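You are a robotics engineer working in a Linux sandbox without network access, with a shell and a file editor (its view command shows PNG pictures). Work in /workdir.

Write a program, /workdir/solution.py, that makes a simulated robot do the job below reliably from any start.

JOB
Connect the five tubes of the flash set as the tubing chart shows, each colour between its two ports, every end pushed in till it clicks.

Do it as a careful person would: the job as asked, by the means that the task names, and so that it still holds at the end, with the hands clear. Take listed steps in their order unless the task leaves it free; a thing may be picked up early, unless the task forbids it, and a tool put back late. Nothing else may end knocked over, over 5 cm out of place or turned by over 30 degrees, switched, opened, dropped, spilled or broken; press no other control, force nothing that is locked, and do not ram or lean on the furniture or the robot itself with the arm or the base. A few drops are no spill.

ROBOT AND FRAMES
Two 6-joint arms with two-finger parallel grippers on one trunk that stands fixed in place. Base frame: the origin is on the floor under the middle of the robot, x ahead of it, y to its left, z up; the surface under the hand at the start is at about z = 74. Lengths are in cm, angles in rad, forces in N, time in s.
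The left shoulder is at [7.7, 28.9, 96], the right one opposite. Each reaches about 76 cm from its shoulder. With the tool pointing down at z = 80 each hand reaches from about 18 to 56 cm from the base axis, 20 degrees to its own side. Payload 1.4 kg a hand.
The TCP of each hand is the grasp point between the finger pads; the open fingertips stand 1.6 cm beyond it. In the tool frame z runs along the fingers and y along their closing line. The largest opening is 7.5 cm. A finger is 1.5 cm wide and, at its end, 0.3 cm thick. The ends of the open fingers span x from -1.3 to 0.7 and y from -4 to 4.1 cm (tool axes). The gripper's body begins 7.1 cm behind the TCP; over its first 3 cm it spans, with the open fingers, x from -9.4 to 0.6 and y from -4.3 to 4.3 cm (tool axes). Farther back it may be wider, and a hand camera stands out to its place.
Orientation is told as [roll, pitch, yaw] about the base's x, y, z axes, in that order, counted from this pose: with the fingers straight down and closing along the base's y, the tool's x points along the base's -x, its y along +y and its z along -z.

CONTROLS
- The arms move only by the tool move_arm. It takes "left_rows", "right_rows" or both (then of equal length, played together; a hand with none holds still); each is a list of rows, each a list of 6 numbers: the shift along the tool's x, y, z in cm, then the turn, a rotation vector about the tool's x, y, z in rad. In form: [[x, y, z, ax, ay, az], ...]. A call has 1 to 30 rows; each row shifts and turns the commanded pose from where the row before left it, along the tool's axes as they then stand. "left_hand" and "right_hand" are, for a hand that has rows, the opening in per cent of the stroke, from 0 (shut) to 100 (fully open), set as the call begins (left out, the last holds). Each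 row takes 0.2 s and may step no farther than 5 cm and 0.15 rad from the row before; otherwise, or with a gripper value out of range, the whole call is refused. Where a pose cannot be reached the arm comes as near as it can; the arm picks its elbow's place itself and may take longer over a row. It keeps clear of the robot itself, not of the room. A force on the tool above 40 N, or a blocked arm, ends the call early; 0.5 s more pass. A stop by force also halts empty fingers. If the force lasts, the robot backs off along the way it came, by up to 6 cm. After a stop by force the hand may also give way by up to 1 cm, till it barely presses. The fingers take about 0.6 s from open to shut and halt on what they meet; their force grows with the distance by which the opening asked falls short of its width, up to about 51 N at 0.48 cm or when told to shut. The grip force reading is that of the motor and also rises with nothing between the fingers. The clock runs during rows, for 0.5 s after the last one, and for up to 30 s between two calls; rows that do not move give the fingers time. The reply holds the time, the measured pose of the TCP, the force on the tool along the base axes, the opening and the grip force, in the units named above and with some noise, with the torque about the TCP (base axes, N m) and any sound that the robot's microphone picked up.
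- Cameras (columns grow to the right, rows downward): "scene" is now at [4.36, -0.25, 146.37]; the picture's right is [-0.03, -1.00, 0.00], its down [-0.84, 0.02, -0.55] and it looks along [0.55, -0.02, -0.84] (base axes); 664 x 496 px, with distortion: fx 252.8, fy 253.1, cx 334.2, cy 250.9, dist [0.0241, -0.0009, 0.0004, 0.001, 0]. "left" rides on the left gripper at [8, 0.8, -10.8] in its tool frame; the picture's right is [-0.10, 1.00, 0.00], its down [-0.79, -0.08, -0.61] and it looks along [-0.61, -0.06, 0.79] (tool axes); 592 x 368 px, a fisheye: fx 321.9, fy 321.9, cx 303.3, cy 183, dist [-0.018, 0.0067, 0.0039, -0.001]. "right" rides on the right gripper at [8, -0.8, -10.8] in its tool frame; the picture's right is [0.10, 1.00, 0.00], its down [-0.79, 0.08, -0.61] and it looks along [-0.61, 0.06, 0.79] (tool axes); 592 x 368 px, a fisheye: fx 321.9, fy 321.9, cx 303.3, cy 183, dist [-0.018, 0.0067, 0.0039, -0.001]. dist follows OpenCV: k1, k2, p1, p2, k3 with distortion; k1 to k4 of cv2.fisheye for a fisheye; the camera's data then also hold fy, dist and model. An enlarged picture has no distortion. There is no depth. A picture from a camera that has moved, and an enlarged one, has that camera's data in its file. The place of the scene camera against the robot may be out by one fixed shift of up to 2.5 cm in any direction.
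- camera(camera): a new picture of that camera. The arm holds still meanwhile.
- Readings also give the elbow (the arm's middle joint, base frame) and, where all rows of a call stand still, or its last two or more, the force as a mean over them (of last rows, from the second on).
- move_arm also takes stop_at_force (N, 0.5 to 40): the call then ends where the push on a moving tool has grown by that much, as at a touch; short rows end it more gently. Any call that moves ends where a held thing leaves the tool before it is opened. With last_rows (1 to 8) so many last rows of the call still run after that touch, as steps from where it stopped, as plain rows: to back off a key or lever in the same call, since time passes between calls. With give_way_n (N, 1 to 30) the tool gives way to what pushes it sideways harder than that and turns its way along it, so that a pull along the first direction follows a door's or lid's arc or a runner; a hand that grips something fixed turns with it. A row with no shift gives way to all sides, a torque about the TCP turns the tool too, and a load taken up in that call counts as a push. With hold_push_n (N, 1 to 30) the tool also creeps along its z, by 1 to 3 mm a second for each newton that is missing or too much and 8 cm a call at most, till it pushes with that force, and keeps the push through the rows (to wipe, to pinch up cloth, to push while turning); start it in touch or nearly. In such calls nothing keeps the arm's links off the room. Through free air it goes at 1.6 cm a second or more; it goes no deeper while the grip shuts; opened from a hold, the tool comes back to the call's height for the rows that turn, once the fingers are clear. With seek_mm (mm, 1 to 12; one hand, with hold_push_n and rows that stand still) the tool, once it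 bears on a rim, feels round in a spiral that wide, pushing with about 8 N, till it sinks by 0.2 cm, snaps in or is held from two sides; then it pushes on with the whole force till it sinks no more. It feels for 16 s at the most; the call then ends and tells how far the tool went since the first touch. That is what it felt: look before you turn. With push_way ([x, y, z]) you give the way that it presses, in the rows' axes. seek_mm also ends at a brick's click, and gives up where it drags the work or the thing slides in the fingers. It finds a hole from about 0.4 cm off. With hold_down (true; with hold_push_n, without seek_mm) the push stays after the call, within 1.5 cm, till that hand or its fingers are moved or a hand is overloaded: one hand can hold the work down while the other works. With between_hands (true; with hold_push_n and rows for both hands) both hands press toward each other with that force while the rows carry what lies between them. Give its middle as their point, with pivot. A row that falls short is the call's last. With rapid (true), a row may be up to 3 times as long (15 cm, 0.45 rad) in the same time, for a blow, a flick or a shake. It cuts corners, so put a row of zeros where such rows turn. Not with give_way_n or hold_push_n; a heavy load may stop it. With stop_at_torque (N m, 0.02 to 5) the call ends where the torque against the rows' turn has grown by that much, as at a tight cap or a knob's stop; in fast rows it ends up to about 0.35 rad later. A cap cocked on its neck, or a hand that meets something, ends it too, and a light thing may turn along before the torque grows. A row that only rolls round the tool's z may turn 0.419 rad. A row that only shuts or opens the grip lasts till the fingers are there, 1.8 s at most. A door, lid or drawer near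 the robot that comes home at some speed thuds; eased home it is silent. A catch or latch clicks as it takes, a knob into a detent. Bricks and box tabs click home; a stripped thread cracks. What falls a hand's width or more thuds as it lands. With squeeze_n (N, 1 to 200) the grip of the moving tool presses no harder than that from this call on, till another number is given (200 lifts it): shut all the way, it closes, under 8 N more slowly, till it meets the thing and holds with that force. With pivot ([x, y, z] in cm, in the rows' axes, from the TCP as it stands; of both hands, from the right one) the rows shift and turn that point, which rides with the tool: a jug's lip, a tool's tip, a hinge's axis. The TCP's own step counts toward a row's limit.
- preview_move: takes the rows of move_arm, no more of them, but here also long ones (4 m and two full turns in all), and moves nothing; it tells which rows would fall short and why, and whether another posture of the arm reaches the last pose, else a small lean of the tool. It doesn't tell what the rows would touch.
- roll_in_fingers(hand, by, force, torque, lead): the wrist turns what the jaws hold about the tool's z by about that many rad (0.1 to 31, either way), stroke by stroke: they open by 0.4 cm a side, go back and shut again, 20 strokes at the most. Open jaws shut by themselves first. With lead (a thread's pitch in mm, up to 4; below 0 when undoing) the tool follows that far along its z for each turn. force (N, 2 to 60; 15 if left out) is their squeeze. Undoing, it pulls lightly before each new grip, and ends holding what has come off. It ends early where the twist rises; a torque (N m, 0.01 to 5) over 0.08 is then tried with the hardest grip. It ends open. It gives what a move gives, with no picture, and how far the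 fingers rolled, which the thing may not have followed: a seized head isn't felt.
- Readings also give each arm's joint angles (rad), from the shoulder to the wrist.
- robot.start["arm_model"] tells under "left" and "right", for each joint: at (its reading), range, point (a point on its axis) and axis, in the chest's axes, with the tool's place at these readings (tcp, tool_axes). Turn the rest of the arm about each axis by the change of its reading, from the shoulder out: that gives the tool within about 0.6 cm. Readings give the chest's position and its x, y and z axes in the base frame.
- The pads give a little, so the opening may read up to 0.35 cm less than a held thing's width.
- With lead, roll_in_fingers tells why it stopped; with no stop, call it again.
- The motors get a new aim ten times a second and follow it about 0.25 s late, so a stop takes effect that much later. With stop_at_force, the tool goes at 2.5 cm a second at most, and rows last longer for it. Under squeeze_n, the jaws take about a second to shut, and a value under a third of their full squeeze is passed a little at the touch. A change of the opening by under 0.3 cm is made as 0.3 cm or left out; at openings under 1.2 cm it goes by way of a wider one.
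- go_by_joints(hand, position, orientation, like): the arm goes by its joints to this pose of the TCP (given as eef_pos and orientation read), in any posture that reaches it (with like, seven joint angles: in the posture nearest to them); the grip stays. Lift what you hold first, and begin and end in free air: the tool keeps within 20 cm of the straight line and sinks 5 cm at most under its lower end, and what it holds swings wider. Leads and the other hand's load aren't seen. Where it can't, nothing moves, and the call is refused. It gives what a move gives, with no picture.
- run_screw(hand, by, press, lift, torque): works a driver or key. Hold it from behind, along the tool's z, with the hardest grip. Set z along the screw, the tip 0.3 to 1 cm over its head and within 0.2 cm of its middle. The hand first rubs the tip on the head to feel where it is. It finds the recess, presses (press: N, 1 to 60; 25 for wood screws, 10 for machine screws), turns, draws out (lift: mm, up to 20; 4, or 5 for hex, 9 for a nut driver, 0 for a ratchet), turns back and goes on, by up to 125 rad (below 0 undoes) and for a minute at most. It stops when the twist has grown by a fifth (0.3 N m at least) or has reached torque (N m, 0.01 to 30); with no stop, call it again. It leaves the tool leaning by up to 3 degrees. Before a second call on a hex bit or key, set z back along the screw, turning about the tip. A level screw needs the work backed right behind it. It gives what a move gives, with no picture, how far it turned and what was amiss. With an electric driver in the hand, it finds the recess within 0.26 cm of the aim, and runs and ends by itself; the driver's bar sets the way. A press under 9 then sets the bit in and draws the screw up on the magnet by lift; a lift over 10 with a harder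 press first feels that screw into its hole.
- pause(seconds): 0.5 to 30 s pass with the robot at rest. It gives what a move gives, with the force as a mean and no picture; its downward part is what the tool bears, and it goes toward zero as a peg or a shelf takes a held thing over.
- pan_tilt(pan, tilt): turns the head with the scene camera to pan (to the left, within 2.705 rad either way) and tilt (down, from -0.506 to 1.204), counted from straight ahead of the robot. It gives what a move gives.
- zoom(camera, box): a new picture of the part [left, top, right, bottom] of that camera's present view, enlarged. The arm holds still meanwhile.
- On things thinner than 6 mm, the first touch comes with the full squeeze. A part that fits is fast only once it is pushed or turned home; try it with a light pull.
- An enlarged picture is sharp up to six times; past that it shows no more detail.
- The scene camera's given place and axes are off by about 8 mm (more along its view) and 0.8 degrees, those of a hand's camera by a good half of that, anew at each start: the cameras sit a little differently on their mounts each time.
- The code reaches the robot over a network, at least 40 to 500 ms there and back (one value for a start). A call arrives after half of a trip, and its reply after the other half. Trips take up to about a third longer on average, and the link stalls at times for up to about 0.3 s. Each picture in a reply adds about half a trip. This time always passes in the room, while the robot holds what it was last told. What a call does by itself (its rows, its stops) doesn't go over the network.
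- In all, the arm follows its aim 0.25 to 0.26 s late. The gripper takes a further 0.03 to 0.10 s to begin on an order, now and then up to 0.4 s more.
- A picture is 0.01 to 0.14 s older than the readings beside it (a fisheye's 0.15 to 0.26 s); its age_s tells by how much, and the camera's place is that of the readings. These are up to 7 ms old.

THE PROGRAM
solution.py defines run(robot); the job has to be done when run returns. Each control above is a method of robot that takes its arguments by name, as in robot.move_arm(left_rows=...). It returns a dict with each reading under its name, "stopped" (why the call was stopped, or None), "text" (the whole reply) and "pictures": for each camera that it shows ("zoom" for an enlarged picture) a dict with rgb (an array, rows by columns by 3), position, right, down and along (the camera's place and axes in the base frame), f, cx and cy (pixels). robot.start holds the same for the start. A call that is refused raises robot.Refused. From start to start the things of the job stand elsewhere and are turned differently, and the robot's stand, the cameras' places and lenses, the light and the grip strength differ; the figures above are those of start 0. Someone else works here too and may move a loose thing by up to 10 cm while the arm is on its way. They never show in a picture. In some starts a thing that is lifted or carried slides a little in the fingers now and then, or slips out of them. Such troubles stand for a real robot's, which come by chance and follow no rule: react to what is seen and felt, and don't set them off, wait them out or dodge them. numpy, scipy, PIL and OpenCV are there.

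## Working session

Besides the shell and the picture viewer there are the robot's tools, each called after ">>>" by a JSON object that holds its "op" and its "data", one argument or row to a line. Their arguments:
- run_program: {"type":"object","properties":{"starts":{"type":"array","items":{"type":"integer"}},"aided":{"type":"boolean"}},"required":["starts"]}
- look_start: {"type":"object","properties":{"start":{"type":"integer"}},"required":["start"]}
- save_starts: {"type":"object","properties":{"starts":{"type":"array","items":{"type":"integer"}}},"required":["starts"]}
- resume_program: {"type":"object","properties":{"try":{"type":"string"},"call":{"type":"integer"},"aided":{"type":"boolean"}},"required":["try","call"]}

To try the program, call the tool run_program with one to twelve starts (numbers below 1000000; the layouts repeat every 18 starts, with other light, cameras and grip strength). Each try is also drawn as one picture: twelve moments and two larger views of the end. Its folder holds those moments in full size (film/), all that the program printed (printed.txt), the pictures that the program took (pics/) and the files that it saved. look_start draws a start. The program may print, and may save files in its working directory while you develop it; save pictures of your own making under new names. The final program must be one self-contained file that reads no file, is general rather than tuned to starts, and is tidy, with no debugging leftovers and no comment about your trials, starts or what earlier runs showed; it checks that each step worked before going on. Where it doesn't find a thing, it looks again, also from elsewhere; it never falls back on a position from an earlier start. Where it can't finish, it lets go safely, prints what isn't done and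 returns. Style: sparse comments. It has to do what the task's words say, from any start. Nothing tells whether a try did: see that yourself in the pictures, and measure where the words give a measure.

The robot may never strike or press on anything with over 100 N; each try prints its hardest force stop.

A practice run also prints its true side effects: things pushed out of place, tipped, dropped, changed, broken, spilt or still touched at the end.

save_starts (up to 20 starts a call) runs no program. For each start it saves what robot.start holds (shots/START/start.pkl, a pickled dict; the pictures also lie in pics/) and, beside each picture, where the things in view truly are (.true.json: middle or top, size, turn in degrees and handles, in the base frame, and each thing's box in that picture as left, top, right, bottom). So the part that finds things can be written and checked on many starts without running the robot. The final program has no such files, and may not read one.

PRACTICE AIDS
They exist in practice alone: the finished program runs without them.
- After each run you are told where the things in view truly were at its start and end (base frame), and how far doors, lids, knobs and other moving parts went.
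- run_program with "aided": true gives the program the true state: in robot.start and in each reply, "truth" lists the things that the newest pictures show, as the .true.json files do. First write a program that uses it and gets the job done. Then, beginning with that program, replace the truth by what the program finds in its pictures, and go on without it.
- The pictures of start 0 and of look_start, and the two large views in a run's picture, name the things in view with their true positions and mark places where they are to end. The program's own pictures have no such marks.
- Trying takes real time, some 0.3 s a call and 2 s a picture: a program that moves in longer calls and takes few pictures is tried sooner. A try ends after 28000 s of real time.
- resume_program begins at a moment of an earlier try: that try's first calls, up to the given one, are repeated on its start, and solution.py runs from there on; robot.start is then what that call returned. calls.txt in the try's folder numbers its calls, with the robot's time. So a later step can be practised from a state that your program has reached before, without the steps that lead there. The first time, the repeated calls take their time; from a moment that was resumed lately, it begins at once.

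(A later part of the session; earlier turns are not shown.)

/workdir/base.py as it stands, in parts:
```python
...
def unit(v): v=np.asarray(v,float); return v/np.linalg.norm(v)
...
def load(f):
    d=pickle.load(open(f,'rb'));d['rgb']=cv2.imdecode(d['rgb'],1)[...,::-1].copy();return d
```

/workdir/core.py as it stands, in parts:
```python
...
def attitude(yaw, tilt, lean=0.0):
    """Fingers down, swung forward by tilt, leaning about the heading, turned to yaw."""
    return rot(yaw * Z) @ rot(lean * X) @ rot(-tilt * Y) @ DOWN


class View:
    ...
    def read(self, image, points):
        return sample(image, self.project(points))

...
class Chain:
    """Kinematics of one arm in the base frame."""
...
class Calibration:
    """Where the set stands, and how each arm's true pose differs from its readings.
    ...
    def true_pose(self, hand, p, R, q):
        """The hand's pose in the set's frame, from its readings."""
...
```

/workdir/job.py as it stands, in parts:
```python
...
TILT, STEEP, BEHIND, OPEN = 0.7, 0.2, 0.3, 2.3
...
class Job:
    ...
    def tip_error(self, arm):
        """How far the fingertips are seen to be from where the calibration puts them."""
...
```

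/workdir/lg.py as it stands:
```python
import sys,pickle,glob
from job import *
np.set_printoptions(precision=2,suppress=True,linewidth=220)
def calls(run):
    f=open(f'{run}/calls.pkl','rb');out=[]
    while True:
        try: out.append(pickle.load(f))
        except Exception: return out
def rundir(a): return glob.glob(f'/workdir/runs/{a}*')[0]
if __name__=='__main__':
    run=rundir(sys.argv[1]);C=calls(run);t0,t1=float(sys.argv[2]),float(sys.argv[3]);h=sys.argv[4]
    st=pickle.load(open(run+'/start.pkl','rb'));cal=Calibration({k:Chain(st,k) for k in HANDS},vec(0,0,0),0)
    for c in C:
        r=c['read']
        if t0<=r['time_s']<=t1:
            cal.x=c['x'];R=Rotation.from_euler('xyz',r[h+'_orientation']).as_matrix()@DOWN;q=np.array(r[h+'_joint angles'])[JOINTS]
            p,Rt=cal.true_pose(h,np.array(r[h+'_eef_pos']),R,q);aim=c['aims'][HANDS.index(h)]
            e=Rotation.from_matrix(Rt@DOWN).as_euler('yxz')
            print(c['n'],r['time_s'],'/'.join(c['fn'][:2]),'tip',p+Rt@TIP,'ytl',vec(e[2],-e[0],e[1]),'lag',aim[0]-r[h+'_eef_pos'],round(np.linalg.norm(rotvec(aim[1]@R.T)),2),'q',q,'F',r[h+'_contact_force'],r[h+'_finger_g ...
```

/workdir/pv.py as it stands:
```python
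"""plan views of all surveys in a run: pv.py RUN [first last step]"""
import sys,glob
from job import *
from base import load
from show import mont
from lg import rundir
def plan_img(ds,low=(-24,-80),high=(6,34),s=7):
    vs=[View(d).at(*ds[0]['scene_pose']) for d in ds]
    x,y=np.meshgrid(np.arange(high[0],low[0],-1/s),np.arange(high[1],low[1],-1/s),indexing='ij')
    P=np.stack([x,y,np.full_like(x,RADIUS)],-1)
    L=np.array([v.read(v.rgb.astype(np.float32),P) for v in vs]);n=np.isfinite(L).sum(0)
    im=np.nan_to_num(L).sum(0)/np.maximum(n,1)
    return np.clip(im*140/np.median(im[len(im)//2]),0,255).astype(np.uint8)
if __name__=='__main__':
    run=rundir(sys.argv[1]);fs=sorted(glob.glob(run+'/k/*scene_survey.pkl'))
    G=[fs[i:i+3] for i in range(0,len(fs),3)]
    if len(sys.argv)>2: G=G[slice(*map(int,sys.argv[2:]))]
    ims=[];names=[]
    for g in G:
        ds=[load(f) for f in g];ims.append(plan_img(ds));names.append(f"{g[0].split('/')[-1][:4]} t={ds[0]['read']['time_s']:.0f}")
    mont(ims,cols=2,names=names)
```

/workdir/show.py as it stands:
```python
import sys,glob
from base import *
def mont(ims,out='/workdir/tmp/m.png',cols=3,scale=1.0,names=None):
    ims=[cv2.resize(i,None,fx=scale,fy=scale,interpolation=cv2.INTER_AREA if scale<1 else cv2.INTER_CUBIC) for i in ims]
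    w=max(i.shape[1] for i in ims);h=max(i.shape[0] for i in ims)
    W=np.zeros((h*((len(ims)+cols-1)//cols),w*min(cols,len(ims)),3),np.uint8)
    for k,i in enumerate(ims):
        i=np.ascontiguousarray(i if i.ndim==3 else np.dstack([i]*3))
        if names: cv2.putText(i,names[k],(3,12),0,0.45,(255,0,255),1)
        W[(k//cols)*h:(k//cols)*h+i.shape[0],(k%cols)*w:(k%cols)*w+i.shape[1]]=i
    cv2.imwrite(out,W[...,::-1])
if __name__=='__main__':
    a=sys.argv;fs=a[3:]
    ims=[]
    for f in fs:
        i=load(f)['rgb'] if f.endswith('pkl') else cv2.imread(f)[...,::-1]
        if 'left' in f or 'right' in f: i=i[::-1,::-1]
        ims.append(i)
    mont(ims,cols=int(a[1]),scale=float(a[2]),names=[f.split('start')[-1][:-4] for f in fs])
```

View /workdir/tmp/m.png

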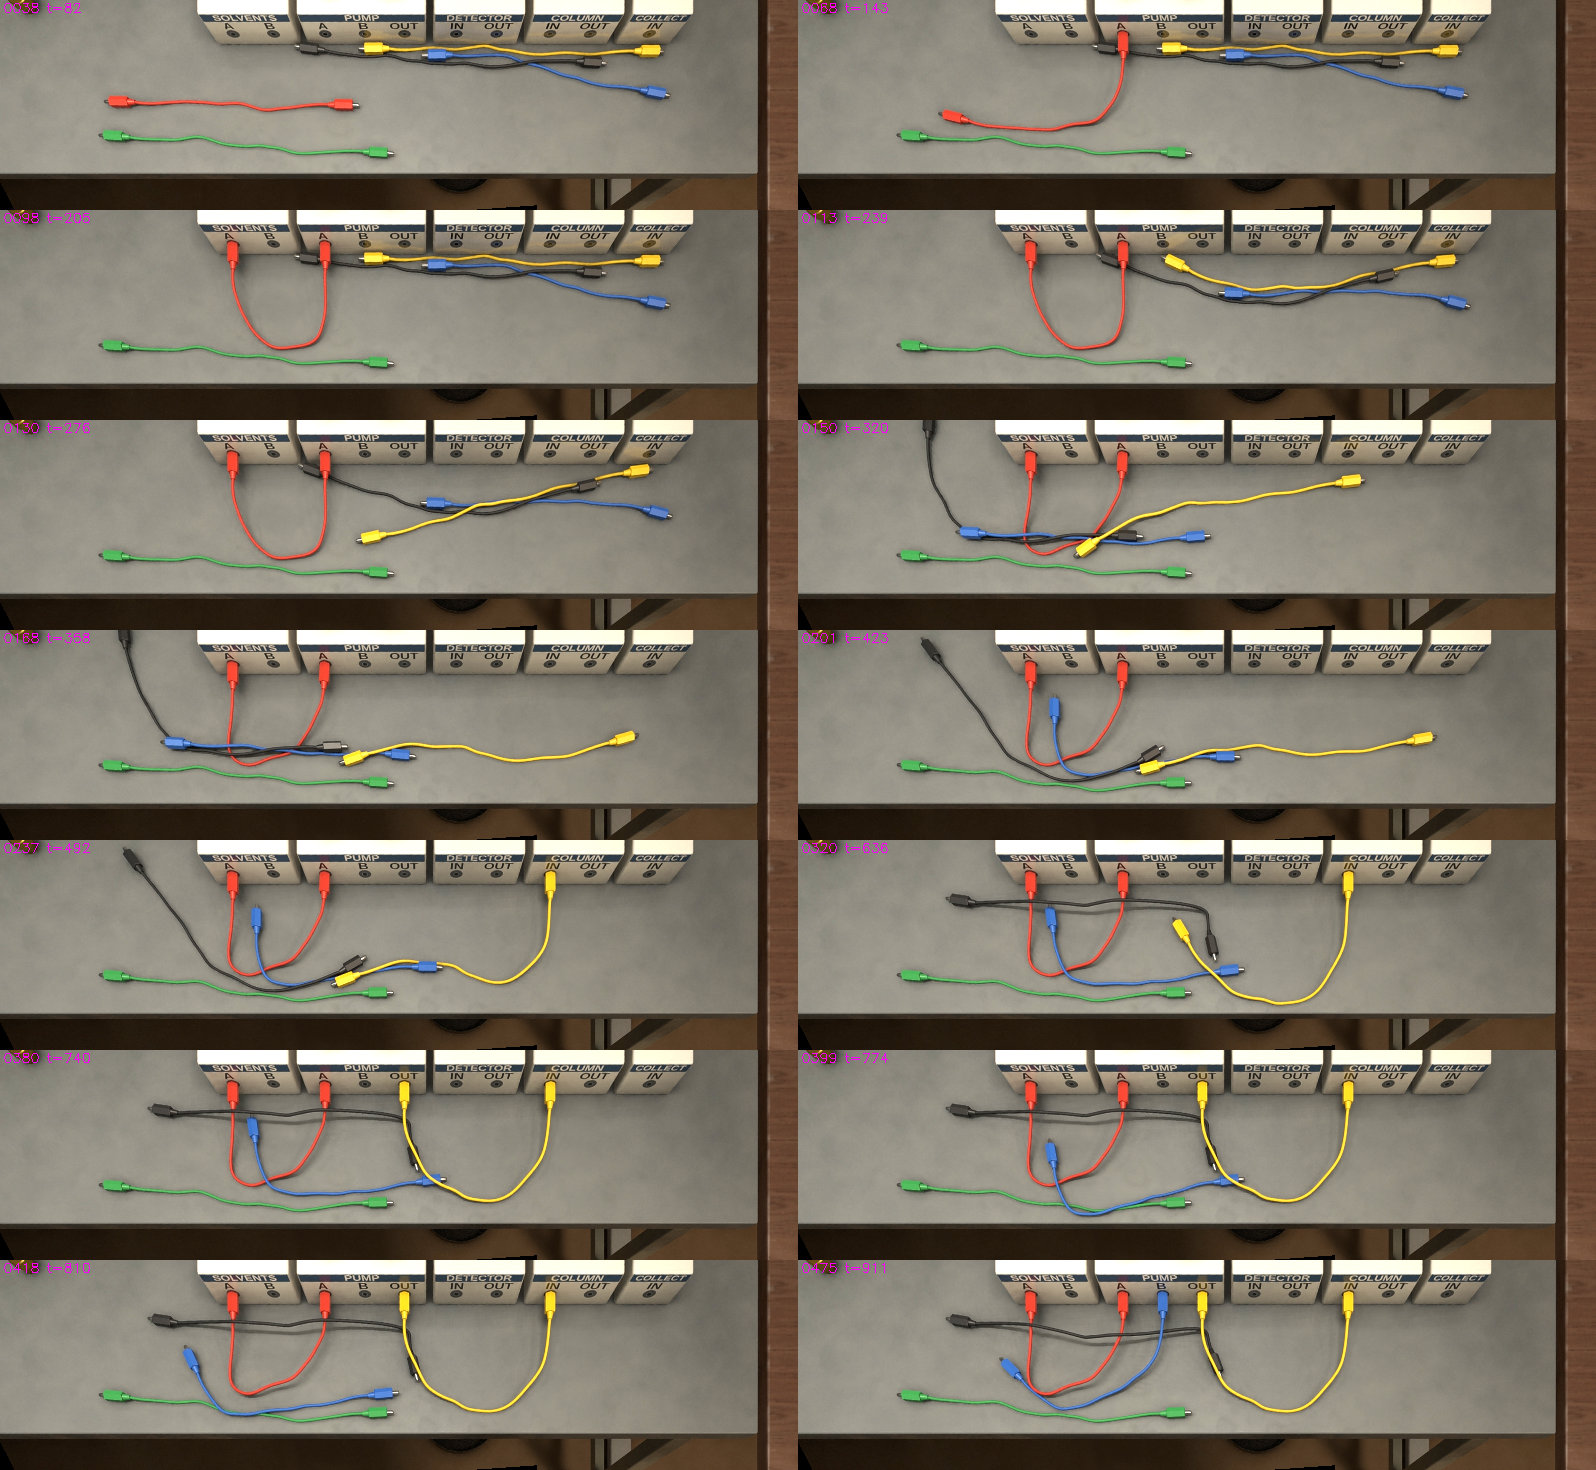

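```bash
cd /workdir && python lg.py 011_start2 375 410 left | cut -c1-250; echo; python lg.py 011_start3 655 690 right | cut -c1-250; ls runs/011_start3/k | awk -F_ '$1>370 && $1<420'; ls runs/011_start2/k | awk -F_ '$1>168 && $1<200'
```

```text
176 375.6 take/connect tip [-10.51   9.01   0.61] ytl [1.47 0.7  0.  ] lag [ 0.08  0.07 -0.03] 0.01 q [0.07 0.5  2.24 0.31 2.29 1.51] F [-0.4, -0.2, 1.4] 2.36  
177 377.0 take/connect tip [-10.49   9.     0.4 ] ytl [1.46 0.7  0.01] lag [ 0.05  0.08 -0.04] 0.01 q [0.07 0.5  2.24 0.31 2.29 1.51] F [-1.0, -0.3, 0.5] 2.36  
178 378.5 take/connect tip [-10.52   9.     0.25] ytl [1.47 0.7  0.01] lag [ 0.08  0.08 -0.1 ] 0.01 q [0.07 0.51 2.24 0.3  2.29 1.51] F [-2.6, -0.5, 4.4] 2.36  
179 380.0 take/connect tip [-10.53   9.09   0.21] ytl [1.47 0.71 0.01] lag [ 0.09  0.01 -0.28] 0.01 q [0.07 0.51 2.24 0.3  2.3  1.51] F [-2.4, -1.8, 8.8] 2.36  
180 381.9 take/connect tip [-10.7    9.15   0.22] ytl [1.46 0.71 0.01] lag [ 0.25 -0.05 -0.28] 0.02 q [0.07 0.51 2.24 0.3  2.31 1.51] F [-0.3, -2.5, 8.7] 1.33  
181 387.4 carry/connect tip [-5.6  -5.55  2.09] ytl [0.  0.7 0. ] lag [-0.   -0.04  0.01] 0.0 q [ 0.32  0.38  2.47 -0.44  1.79  0.24] F [-0.3, 0.9, 0.2] 1.29  
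182 387.4 held/connect tip [-5.6  -5.55  2.09] ytl [0.  0.7 0. ] lag [-0.   -0.04  0.01] 0.0 q [ 0.32  0.38  2.47 -0.44  1.79  0.24] F [-0.3, 0.9, 0.2] 1.29  
183 387.4 tip_error/connect tip [-5.6  -5.55  2.09] ytl [0.  0.7 0. ] lag [-0.   -0.04  0.01] 0.0 q [ 0.32  0.38  2.47 -0.44  1.79  0.24] F [-0.3, 0.9, 0.2] 1.29  
184 391.1 connect/run tip [-2.53 -5.64  1.78] ytl [ 0.01  0.74 -0.  ] lag [ 0.06  0.05 -0.05] 0.01 q [ 0.29  0.46  2.38 -0.48  1.78  0.22] F [-1.4, 0.1, 0.5] 1.29  
185 392.4 connect/run tip [-2.4  -5.65  1.72] ytl [0.01 0.74 0.  ] lag [-0.02  0.12 -0.02] 0.0 q [ 0.3   0.46  2.38 -0.48  1.79  0.21] F [-1.1, 0.5, 1.6] 1.29  
186 393.7 connect/run tip [-2.49 -5.56  1.69] ytl [0.01 0.74 0.  ] lag [0.02 0.09 0.02] 0.0 q [ 0.3   0.46  2.38 -0.48  1.79  0.21] F [-0.1, -0.3, -0.8] 1.29  
187 395.2 push/connect tip [-1.94 -5.5   1.67] ytl [0.01 0.74 0.01] lag [0.06 0.04 0.03] 0.0 q [ 0.29  0.47  2.35 -0.46  1.79  0.21] F [-2.6, 0.8, 1.3] 1.29  
188 396.9 push/connect tip [-1.79 -5.45  1.74] ytl [0.01 0.74 0.01] lag [ 0.68 -0.08  0.52] 0.04 q [ 0.29  0.47  2.34 -0.46  1.79  0.21] F [-3.9, 0.3, 0.9] 1.29  
189 398.8 push/connect tip [-1.63 -5.42  1.83] ytl [0.01 0.74 0.01] lag [ 1.65 -0.21  1.3 ] 0.08 q [ 0.29  0.48  2.34 -0.46  1.79  0.21] F [-4.4, 0.5, -0.8] 1.29  
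190 400.8 push/connect tip [-1.34 -5.4   1.9 ] ytl [0.02 0.75 0.01] lag [ 2.44 -0.31  2.14] 0.13 q [ 0.29  0.48  2.34 -0.46  1.8   0.21] F [-7.9, 0.7, 0.6] 1.22  
191 402.6 push/connect tip [-1.19 -5.37  1.93] ytl [0.02 0.75 0.01] lag [ 3.42 -0.43  3.07] 0.18 q [ 0.28  0.48  2.33 -0.46  1.79  0.21] F [-9.8, -0.2, -0.3] 1.22  
192 404.5 push/connect tip [-1.02 -5.31  1.99] ytl [0.02 0.74 0.01] lag [ 4.1  -0.52  3.86] 0.22 q [ 0.28  0.48  2.32 -0.45  1.79  0.21] F [-13.7, -0.6, 2.7] 1.22  
193 406.4 push/connect tip [-0.79 -5.32  2.03] ytl [0.02 0.75 0.  ] lag [ 4.74 -0.56  4.68] 0.26 q [ 0.28  0.48  2.31 -0.45  1.79  0.21] F [-17.6, 0.8, 0.1] 1.22  
194 408.3 push/connect tip [-0.76 -5.3   2.06] ytl [0.02 0.75 0.  ] lag [ 5.44 -0.59  5.38] 0.3 q [ 0.28  0.48  2.31 -0.45  1.79  0.21] F [-22.0, 1.1, 4.0] 1.22  
195 409.6 push/connect tip [-1.2  -5.36  1.68] ytl [0.01 0.75 0.01] lag [ 5.9  -0.51  5.61] 0.35 q [ 0.29  0.49  2.33 -0.47  1.8   0.2 ] F [-1.8, -1.7, 4.0] 1.22  stopped in row 3 (left hand): the force on the tool passed its limit a

388 656.3 take/connect tip [ -7.31 -25.61   0.19] ytl [0.97 0.71 0.01] lag [-0.07 -0.3  -0.36] 0.01 q [ 0.58  0.61  2.15 -0.31  1.31 -0.32] F [-2.4, -1.7, 6.8] 1.35  
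389 659.7 carry/connect tip [ -5.63 -36.36   2.16] ytl [0.01 0.69 0.  ] lag [ 0.02 -0.23 -0.07] 0.01 q [ 0.49  0.46  2.3  -0.27  1.87  0.37] F [1.1, 0.9, 0.1] 1.35 pop 
390 659.7 held/connect tip [ -5.63 -36.36   2.16] ytl [0.01 0.69 0.  ] lag [ 0.02 -0.23 -0.07] 0.01 q [ 0.49  0.46  2.3  -0.27  1.87  0.37] F [1.1, 0.9, 0.1] 1.35 pop 
391 659.7 tip_error/connect tip [ -5.63 -36.36   2.16] ytl [0.01 0.69 0.  ] lag [ 0.02 -0.23 -0.07] 0.01 q [ 0.49  0.46  2.3  -0.27  1.87  0.37] F [1.1, 0.9, 0.1] 1.35 pop 
392 662.3 connect/run tip [ -2.72 -36.42   2.21] ytl [-0.   0.7  0. ] lag [ 0.05 -0.28 -0.02] 0.01 q [ 0.45  0.52  2.19 -0.24  1.86  0.35] F [-2.3, -1.0, -1.2] 1.35  
393 663.3 connect/run tip [ -2.77 -36.66   2.14] ytl [-0.01  0.7   0.  ] lag [ 0.15 -0.25  0.04] 0.01 q [ 0.45  0.52  2.2  -0.24  1.86  0.35] F [0.8, 0.3, -0.3] 1.35  
394 664.5 connect/run tip [ -2.68 -36.75   2.18] ytl [-0.01  0.71  0.  ] lag [ 0.15 -0.19  0.03] 0.01 q [ 0.45  0.52  2.2  -0.25  1.86  0.35] F [1.5, 1.3, -1.0] 1.35  
395 665.9 push/connect tip [ -2.19 -36.73   2.15] ytl [-0.01  0.7   0.  ] lag [ 0.25 -0.2   0.05] 0.01 q [ 0.44  0.53  2.17 -0.24  1.85  0.34] F [-0.8, -0.9, 1.2] 1.35  
396 667.3 push/connect tip [ -2.05 -36.7    2.21] ytl [-0.01  0.71 -0.  ] lag [ 0.88 -0.12  0.52] 0.05 q [ 0.44  0.53  2.17 -0.23  1.86  0.34] F [-3.8, 0.3, 1.5] 1.35  
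397 668.9 push/connect tip [ -1.83 -36.74   2.29] ytl [-0.01  0.71  0.  ] lag [1.85 0.09 1.25] 0.1 q [ 0.44  0.53  2.17 -0.24  1.85  0.34] F [-5.3, -0.2, -2.8] 1.35  
398 670.7 push/connect tip [ -1.67 -36.72   2.31] ytl [-0.01  0.71 -0.  ] lag [2.91 0.19 2.12] 0.15 q [ 0.44  0.54  2.15 -0.23  1.86  0.34] F [-7.0, -1.2, -2.4] 1.35  
399 672.3 push/connect tip [ -1.51 -36.76   2.42] ytl [-0.01  0.71  0.  ] lag [3.87 0.34 2.93] 0.2 q [ 0.43  0.54  2.15 -0.23  1.85  0.34] F [-7.1, 0.4, -7.3] 1.35  
400 673.9 push/connect tip [ -1.36 -36.81   2.45] ytl [-0.01  0.71  0.01] lag [4.67 0.47 3.73] 0.24 q [ 0.43  0.54  2.15 -0.23  1.85  0.34] F [-8.5, 3.4, -5.0] 1.35  
401 675.5 push/connect tip [ -1.19 -36.84   2.49] ytl [-0.02  0.71  0.  ] lag [5.36 0.54 4.55] 0.29 q [ 0.43  0.54  2.14 -0.22  1.85  0.34] F [-15.8, 0.9, -3.9] 1.35  
402 677.1 push/connect tip [ -1.09 -36.85   2.51] ytl [-0.01  0.71  0.  ] lag [6.03 0.57 5.22] 0.33 q [ 0.43  0.54  2.14 -0.22  1.85  0.33] F [-17.4, 0.6, -4.6] 1.35  
403 678.3 push/connect tip [ -0.97 -36.9    2.3 ] ytl [-0.01  0.76 -0.01] lag [6.02 0.6  5.29] 0.34 q [ 0.44  0.55  2.18 -0.32  1.88  0.31] F [-26.1, -1.7, 11.5] 1.35  
404 679.8 push/connect tip [ -1.07 -36.75   2.81] ytl [-0.01  0.66  0.02] lag [5.78 0.52 5.05] 0.3 q [ 0.41  0.54  2.08 -0.12  1.81  0.34] F [-5.3, 2.5, -22.8] 1.35  
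405 681.2 push/connect tip [ -0.94 -36.98   2.46] ytl [ 0.04  0.71 -0.01] lag [6.42 0.51 5.26] 0.34 q [ 0.41  0.55  2.14 -0.24  1.81  0.27] F [-24.0, -0.1, 8.4] 1.35  
406 682.4 push/connect tip [ -1.   -36.75   2.6 ] ytl [-0.05  0.71 -0.01] lag [6.23 0.49 5.2 ] 0.34 q [ 0.44  0.55  2.11 -0.18  1.89  0.37] F [-17.8, -0.8, -5.1] 1.34  
407 683.5 push/connect tip [ -1.51 -36.75   1.97] ytl [ 0.    0.75 -0.04] lag [6.61 0.53 5.37] 0.42 q [ 0.46  0.55  2.18 -0.29  1.9   0.31] F [-3.3, -0.1, 3.3] 1.34  stopped in row 3 (right hand): the force on the tool passed its limit 
408 685.5 let_go/run tip [ -5.79 -36.86   1.86] ytl [-0.02  0.73 -0.  ] lag [-0.66  0.1  -0.06] 0.04 q [ 0.5   0.46  2.35 -0.35  1.91  0.39] F [0.4, -0.2, 0.2] 1.34  
409 687.1 put_down/let_go tip [ -5.9  -36.86   0.5 ] ytl [-0.03  0.73 -0.  ] lag [-0.56  0.1  -0.05] 0.04 q [ 0.5   0.51  2.35 -0.41  1.91  0.39] F [-1.0, 0.0, 0.8] 1.34  
410 688.7 put_down/let_go tip [ -5.89 -36.87   0.51] ytl [-0.03  0.73 -0.  ] lag [-0.57  0.11 -0.06] 0.04 q [ 0.5   0.51  2.35 -0.41  1.91  0.39] F [-0.1, 0.5, -0.1] 2.64  
0375_scene_survey.pkl
0376_scene_survey.pkl
0377_scene_survey.pkl
0379_right_look_again.pkl
0390_right_held.pkl
0391_right_tip_error.pkl
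0413_scene_survey.pkl
0414_scene_survey.pkl
0415_scene_survey.pkl
0417_right_look_again.pkl
0169_scene_survey.pkl
0170_scene_survey.pkl
0172_left_look_again.pkl
0182_left_held.pkl
0183_left_tip_error.pkl
```

```bash
cd /workdir && cat > t18.py <<'E'
"""per push: where the nose was estimated at contact, and the outcome"""
import sys,re,glob
from lg import *
from base import load
rows=[]
for run in sorted(sum([glob.glob(f'runs/{a}_*') for a in sys.argv[1:]],[])):
    C=calls(run);st=pickle.load(open(run+'/start.pkl','rb'));cal=Calibration({k:Chain(st,k) for k in HANDS},vec(0,0,0),0)
    txt=open(run+'/printed.txt').read()
    H=re.findall(r'held \[([^\]]*)\] p (\S+) y (\S+?)\|(\S+) err \[([^\]]*)\]',txt)
    F=sorted(glob.glob(run+'/k/*tip_error.pkl'));assert len(F)==len(H),(len(F),len(H))
    for f,h in zip(F,H):
        n=int(f.split('/')[-1][:4]);hand=f.split('/')[-1].split('_')[1];d=load(f);hold=d['info']['hold'];port=d['info']['port']
        off=np.array(h[0].split(),float);pit,yw,sc=map(float,h[1:4]);err=np.array(h[4].split(),float)
        axes=attitude(0,TILT).T;axis=axes@unit(vec(1,np.radians(yw),-np.radians(pit)));nose=TIP+axes@(vec(hold.behind,0,.55)+off)+NOSE*axis
        P=[];snap=False
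        for c in C[n:]:
            if c['fn'][0]=='push':
                r=c['read'];cal.x=c['x'];R=Rotation.from_euler('xyz',r[hand+'_orientation']).as_matrix()@DOWN
                p,Rt=cal.true_pose(hand,np.array(r[hand+'_eef_pos']),R,np.array(r[hand+'_joint angles'])[JOINTS])
                P.append(p+Rt@nose+err-vec(0,PORTS[port],PORT_Z));snap|='snap' in str(r.get('heard'))
            elif P or c['fn'][0] not in('connect',): break
        if not P or sc<0.33: continue
        res='S' if snap else 'rim' if len(P)<=5 else 'stuck'
        rows.append((P[0][1],P[0][2],res,hand))
        print(run[-6:],hand[0],port[:12].ljust(12),hold.plug.colour[:3],f'p{pit:5.1f}','off',off[[0,2]],'at contact',P[0],'2N',P[1][1:],'end',P[-1],res)
import matplotlib
E
sed -i '$d' t18.py; python t18.py 011
```

```text
Traceback (most recent call last):
  File "/workdir/t18.py", line 12, in <module>
    n=int(f.split('/')[-1][:4]);hand=f.split('/')[-1].split('_')[1];d=load(f);hold=d['info']['hold'];port=d['info']['port']
                                                                                   ~~~~~~~~~^^^^^^^^
KeyError: 'hold'
```

```bash
cd /workdir && sed -i "s/hold=d\['info'\]\['hold'\];port=d\['info'\]\['port'\]/port=d['info']['port'];hold=load(sorted(g for g in glob.glob(run+'\/k\/*held.pkl') if g<f)[-1])['info']['hold']/" t18.py && python t18.py 011
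```

```text
start0 r COLUMN OUT   gre p -0.9 off [ 0.11 -0.03] at contact [ 0.02 -0.02 -0.02] 2N [-0.04  0.01] end [0.94 0.03 0.  ] S
start0 r DETECTOR IN  gre p  7.8 off [-0.13 -0.3 ] at contact [ 0.06 -0.05 -0.06] 2N [-0.11  0.01] end [0.87 0.07 0.07] S
start0 l SOLVENTS A   red p  3.0 off [-0.45  0.15] at contact [-0.14  0.11 -0.08] 2N [0.06 0.01] end [-0.08 -0.07 -0.05] rim
start0 l SOLVENTS A   red p  2.9 off [-0.41  0.13] at contact [-0.04  0.1   0.09] 2N [0.04 0.13] end [-0.16  0.14 -0.02] rim
start0 l SOLVENTS A   red p  2.9 off [-0.39  0.13] at contact [-0.02  0.04 -0.31] 2N [ 0.09 -0.29] end [-0.03  0.   -0.3 ] rim
start0 l SOLVENTS A   red p  2.8 off [-0.37  0.12] at contact [-0.08  0.18 -0.14] 2N [ 0.21 -0.04] end [-0.02  0.15 -0.04] rim
start0 l SOLVENTS A   red p  2.7 off [-0.39  0.13] at contact [-0.05 -0.08 -0.12] 2N [ 0.09 -0.06] end [ 0.75 -0.03 -0.16] S
start0 l SOLVENTS B   blu p -0.8 off [-0.27 -0.04] at contact [-0.07  0.07 -0.14] 2N [ 0.11 -0.04] end [ 0.82  0.07 -0.09] S
start0 l PUMP B       blu p -0.7 off [-0.11 -0.07] at contact [-0.11  0.02  0.04] 2N [0.05 0.01] end [ 0.81  0.01 -0.05] S
start0 r PUMP OUT     yel p  1.3 off [-0.04 -0.07] at contact [0.1  0.08 0.07] 2N [-0.19  0.01] end [ 0.93  0.03 -0.11] S
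start0 r COLUMN IN    yel p  0.5 off [ 0.07 -0.1 ] at contact [0.04 0.03 0.05] 2N [-0.05 -0.03] end [-0.15  0.05 -0.11] rim
start0 r COLUMN IN    yel p  0.5 off [ 0.06 -0.09] at contact [ 0.04 -0.01  0.17] 2N [0.03 0.19] end [-0.08 -0.07  0.18] rim
start0 r COLUMN IN    yel p  0.7 off [ 0.05 -0.09] at contact [-0.02  0.1  -0.24] 2N [-0.15 -0.07] end [ 0.85 -0.06 -0.09] S
start0 r DETECTOR OUT bla p -0.5 off [-0.04 -0.03] at contact [0.04 0.05 0.09] 2N [-0.05 -0.04] end [ 0.87  0.08 -0.02] S
start0 r COLLECT IN   bla p  0.9 off [ 0.15 -0.08] at contact [-0.01  0.05 -0.06] 2N [ 0.04 -0.  ] end [0.88 0.1  0.02] S
start2 l PUMP A       red p -1.3 off [ 0.18 -0.05] at contact [-0.    0.09 -0.13] 2N [ 0.23 -0.07] end [ 0.92 -0.07 -0.08] S
start2 l SOLVENTS A   red p -1.1 off [-0.16 -0.07] at contact [-0.03  0.1  -0.06] 2N [ 0.15 -0.03] end [ 0.9   0.1  -0.07] S
start2 l SOLVENTS B   blu p  2.3 off [-0.5   0.37] at contact [ 0.03  0.08 -0.08] 2N [ 0.13 -0.01] end [ 0.75  0.22 -0.04] stuck
start2 r COLUMN IN    yel p  0.6 off [-0.08 -0.09] at contact [-0.14 -0.13 -0.17] 2N [-0.06  0.02] end [ 0.88  0.02 -0.06] S
start2 l PUMP OUT     yel p  5.7 off [-0.19 -0.02] at contact [ 0.11 -0.01  0.18] 2N [0.05 0.17] end [-0.07 -0.13  0.  ] rim
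start2 l PUMP OUT     yel p  6.9 off [-0.23 -0.02] at contact [0.1  0.08 0.23] 2N [0.12 0.25] end [-0.01  0.01  0.15] rim
start2 l PUMP OUT     yel p  6.6 off [-0.2  -0.02] at contact [ 0.09  0.15 -0.19] 2N [ 0.25 -0.1 ] end [ 1.05  0.21 -0.14] S
start2 l PUMP B       blu p  0.5 off [-0.  -0.1] at contact [0.07 0.02 0.14] 2N [0.09 0.13] end [-0.11  0.04  0.09] rim
start2 l PUMP B       blu p  0.5 off [ 0.01 -0.11] at contact [ 0.13 -0.03  0.35] 2N [0.03 0.27] end [-0.1  -0.05  0.14] rim
start2 l PUMP B       blu p  0.5 off [ 0.   -0.11] at contact [ 0.1   0.04 -0.08] 2N [ 0.24 -0.09] end [ 0.95  0.08 -0.12] S
start2 l SOLVENTS B   blu p  0.3 off [-0.02 -0.06] at contact [0.08 0.11 0.05] 2N [ 0.12 -0.05] end [-0.12  0.09 -0.06] rim
start2 l SOLVENTS B   blu p  1.4 off [-0.02 -0.06] at contact [0.03 0.   0.32] 2N [0.05 0.31] end [-0.05 -0.05  0.27] rim
start2 l SOLVENTS B   blu p  1.5 off [-0.   -0.06] at contact [ 0.16  0.04 -0.07] 2N [ 0.19 -0.11] end [-0.2   0.14 -0.28] rim
start2 l SOLVENTS B   blu p  1.4 off [-0.02 -0.05] at contact [0.05 0.2  0.12] 2N [0.21 0.06] end [-0.14  0.15  0.02] rim
start2 l SOLVENTS B   blu p  1.6 off [ 0.03 -0.07] at contact [ 0.09 -0.25  0.17] 2N [-0.24  0.12] end [-0.12 -0.32  0.05] rim
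start2 l SOLVENTS B   blu p 15.3 off [-0.04  0.23] at contact [-0.09  0.13 -0.1 ] 2N [0.09 0.07] end [ 0.95  0.01 -0.02] S
start2 r COLUMN OUT   gre p -0.0 off [-0.11 -0.08] at contact [-0.06  0.02  0.01] 2N [-0.04  0.06] end [ 0.84  0.09 -0.01] S
start2 r DETECTOR IN  gre p  0.5 off [-0.08 -0.07] at contact [ 0.04 -0.07  0.12] 2N [-0.09  0.05] end [ 0.82  0.11 -0.01] S
start2 r COLLECT IN   bla p -1.6 off [ 0.08 -0.07] at contact [-0.1   0.04 -0.01] 2N [0.08 0.09] end [0.82 0.12 0.06] S
start2 r DETECTOR OUT bla p -1.6 off [ 0.1  -0.03] at contact [-0.05 -0.23 -0.18] 2N [-0.19 -0.03] end [ 0.89  0.05 -0.  ] S
start3 l PUMP A       red p  4.7 off [-0.06 -0.22] at contact [0.07 0.04 0.15] 2N [0.07 0.11] end [ 0.95 -0.08  0.08] S
start3 l SOLVENTS A   red p -1.0 off [-0.11 -0.07] at contact [ 0.02 -0.02  0.16] 2N [ 0.05 -0.02] end [ 0.88 -0.05  0.03] S
start3 l SOLVENTS B   blu p  9.0 off [-0.12  0.07] at contact [ 0.03 -0.02 -0.04] 2N [0.01 0.02] end [ 0.88 -0.2   0.07] S
start3 l PUMP B       blu p -0.1 off [ 0.03 -0.09] at contact [-0.06 -0.02 -0.14] 2N [ 0.05 -0.14] end [ 0.85 -0.02 -0.16] S
start3 r COLUMN OUT   gre p -0.5 off [-0.21 -0.05] at contact [-0.03  0.07 -0.03] 2N [ 0.07 -0.01] end [0.9  0.07 0.06] S
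start3 r PUMP OUT     yel p -0.4 off [-0.06 -0.31] at contact [-0.05 -0.07 -0.11] 2N [-0.19 -0.03] end [ 0.84  0.02 -0.09] S
start3 r COLUMN IN    yel p  1.3 off [-0.05 -0.11] at contact [-0.    0.02 -0.11] 2N [-0.09 -0.02] end [ 0.9   0.05 -0.03] S
start3 r COLLECT IN   bla p -1.5 off [ 0.07 -0.01] at contact [-0.06  0.05 -0.04] 2N [ 0.11 -0.01] end [ 0.87  0.1  -0.05] S
start3 r DETECTOR OUT bla p  0.4 off [-0.04 -0.09] at contact [-0.03 -0.03 -0.05] 2N [-0.    0.02] end [ 0.63 -0.01 -0.14] stuck
start3 r DETECTOR IN  gre p 11.1 off [-0.48 -0.3 ] at contact [-0.07  0.02  0.1 ] 2N [-0.02  0.31] end [ 0.95 -0.03  0.05] S
start3 r DETECTOR OUT bla p -0.0 off [-0.06 -0.02] at contact [ 0.03 -0.15  0.07] 2N [-0.16 -0.  ] end [-0.06 -0.16 -0.05] rim
start3 r DETECTOR OUT bla p  0.8 off [-0.08 -0.01] at contact [0.08 0.01 0.12] 2N [-0.1   0.14] end [-0.02  0.01 -0.05] rim
start3 r DETECTOR OUT bla p  1.0 off [-0.09 -0.06] at contact [ 0.08  0.02 -0.25] 2N [-0.19 -0.12] end [ 0.87 -0.01 -0.13] S
start3 r PUMP OUT     yel p  2.1 off [ 0.17 -0.08] at contact [ 0.04  0.03 -0.01] 2N [0.01 0.16] end [-0.09  0.07  0.15] rim
start3 r PUMP OUT     yel p  2.2 off [ 0.13 -0.07] at contact [ 0.08 -0.09  0.33] 2N [-0.13  0.39] end [-0.13 -0.08  0.2 ] rim
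start3 r PUMP OUT     yel p  2.0 off [ 0.18 -0.08] at contact [-0.03 -0.06 -0.08] 2N [-0.1   0.04] end [ 0.93 -0.06 -0.11] S
start4 l SOLVENTS A   red p  0.4 off [ 0.01 -0.08] at contact [-0.05  0.02 -0.08] 2N [-0.01  0.03] end [0.86 0.03 0.02] S
start4 l PUMP A       red p -0.0 off [ 0.04 -0.11] at contact [ 0.05  0.07 -0.06] 2N [0.07 0.  ] end [ 0.95 -0.04  0.05] S
start4 r PUMP OUT     yel p -0.4 off [ 0.02 -0.08] at contact [0.09 0.04 0.11] 2N [-0.27 -0.04] end [ 0.89 -0.   -0.02] S
start4 r COLUMN IN    yel p -0.4 off [-0.16 -0.07] at contact [ 0.03 -0.04 -0.03] 2N [-0.04  0.  ] end [ 0.83  0.01 -0.01] S
start4 l SOLVENTS B   blu p  5.5 off [0.07 0.02] at contact [ 0.03 -0.03  0.  ] 2N [0.06 0.01] end [ 0.96 -0.09  0.03] S
start4 l PUMP B       blu p  3.4 off [ 0.02 -0.04] at contact [-0.02  0.01 -0.01] 2N [ 0.07 -0.  ] end [ 0.91 -0.03 -0.04] S
start4 r COLUMN OUT   gre p  1.7 off [-0.04 -0.05] at contact [ 0.06 -0.01  0.19] 2N [-0.06  0.11] end [0.87 0.03 0.03] S
start4 r DETECTOR IN  gre p  0.3 off [-0.08  0.  ] at contact [-0.04  0.05  0.  ] 2N [-0.05  0.01] end [ 0.79  0.23 -0.07] S
start4 r COLLECT IN   bla p -0.6 off [-0.11 -0.09] at contact [-0.16  0.22 -0.06] 2N [0.1  0.04] end [0.89 0.02 0.04] S
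start4 r DETECTOR OUT bla p  7.1 off [0.08 0.03] at contact [ 0.14 -0.03  0.16] 2N [-0.14 -0.03] end [ 0.82  0.1  -0.02] S
```

```bash
cd /workdir && python show.py 3 0.8 runs/011_start3/k/0390* runs/011_start3/k/0391* runs/011_start3/k/0379* runs/011_start2/k/0182* runs/011_start2/k/0183* runs/011_start2/k/0172* && cp tmp/m.png tmp/a.png; python pv.py 011_start3 8 16; cat runs/011_start3/printed.txt | grep '^\[' | cut -c1-170
```

```text
[68] left shift red b0.3 [-2.14 11.64  1.58  0.  ] [-11.09   8.6    1.45] seen -0.25,0.15,0.00|0.97 down [-0.02  0.07  0.15] F6 gap 1.36
[102] right shift black b0.3 [ -3.07 -44.11  -1.51   0.2 ] [ -9.77 -64.8   -1.68] seen -0.14,-0.03,-0.05|0.79 down [-0.03  0.01  0.3 ] F11 gap 1.31
[135] left connect red b0.3 [ -5.82 -29.92  -1.29   0.  ] PUMP A seen -0.15,-0.24,0.03|0.94 down [-0.02 -0.08  0.45] F5 gap 1.27
[189] left connect red b0.3 [-10.79   6.53   0.85   0.  ] SOLVENTS A seen -0.05,0.27,0.01|0.97 down [-0.08  0.13  0.22] F13 gap 1.35
[242] left shift blue b0.3 [-13.12 -35.15  -1.61   0.2 ] [-7.47 -7.35 -2.15] seen 0.10,-0.24,0.00|0.92 down [ 0.09 -0.08  0.63] F6 gap 1.27
[278] left connect blue b0.3 [-7.81 -6.6   1.17  0.  ] SOLVENTS B seen -0.23,0.02,-0.05|0.91 down [-0.07  0.12  0.22] F5 gap 1.35
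[333] left connect blue b0.3 [-14.59 -29.73  -1.56   0.  ] PUMP B seen 0.02,-0.24,-0.04|0.97 down [-0.12  0.    0.3 ] F7 gap 1.34
[387] right shift green b0.3 [-12.97 -20.96   1.42   0.  ] [-12.41 -44.82   1.95] seen -0.03,0.19,-0.04|0.93 down [ 0.01 -0.12  0.23] F5 gap 1.35
[423] right connect green b0.3 [-12.57 -45.04  -1.25   0.  ] COLUMN OUT seen 0.02,-0.18,-0.01|0.96 down [ 0.02 -0.1   0.22] F10 gap 1.34
[479] right connect yellow b0.7 [ -8.1  -32.13   1.65   0.  ] PUMP OUT seen -0.01,0.05,-0.01|0.97 down [-0.07  0.16  0.35] F7 gap 1.34
[531] right connect yellow b0.3 [ -7.11 -57.57  -1.39   0.  ] COLUMN IN seen -0.07,0.07,-0.01|0.97 down [-0.02 -0.21  0.2 ] F5 gap 1.34
[587] right connect black b0.3 [-11.41 -60.69  -1.08   0.  ] COLLECT IN seen -0.05,-0.08,-0.01|0.84 down [-0.05 -0.17  0.25] F17 gap 1.34
[637] right connect black b0.0 [ -7.55 -25.59   1.03   0.  ] DETECTOR OUT seen 0.06,-0.19,-0.06|0.86 down [0.07 0.16 0.16] F9 gap 1.35
[696] right connect green b0.3 [-10.41 -18.72   1.27   0.  ] DETECTOR IN seen -0.04,0.12,0.05|0.83 down [0.35 0.8  0.57] F5 gap 1.35
[752] right shift yellow b0.3 [ -5.82 -28.67   1.95   0.  ] [-10.07 -25.22   0.41] seen -0.02,0.13,-0.00|0.93 down [-0.03 -0.01  0.1 ] F8 gap 1.35
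[789] right shift black b0.3 [ -6.49 -36.23   0.27  -0.2 ] [ -8.83 -37.21   0.38] seen -0.05,-0.09,0.01|0.89 down [ 0.01 -0.09  0.48] F5 gap 1.31
[818] right connect black b0.3 [ -8.34 -36.87   0.32   0.  ] DETECTOR OUT seen 0.05,0.01,0.00|0.91 down [-0.    0.02  0.23] F13 gap 1.31
[897] right connect yellow b0.3 [ -8.23 -23.74   1.5    0.  ] PUMP OUT seen -0.15,0.04,0.01|0.96 down [-0.03  0.04  0.18] F5 gap 1.34
```

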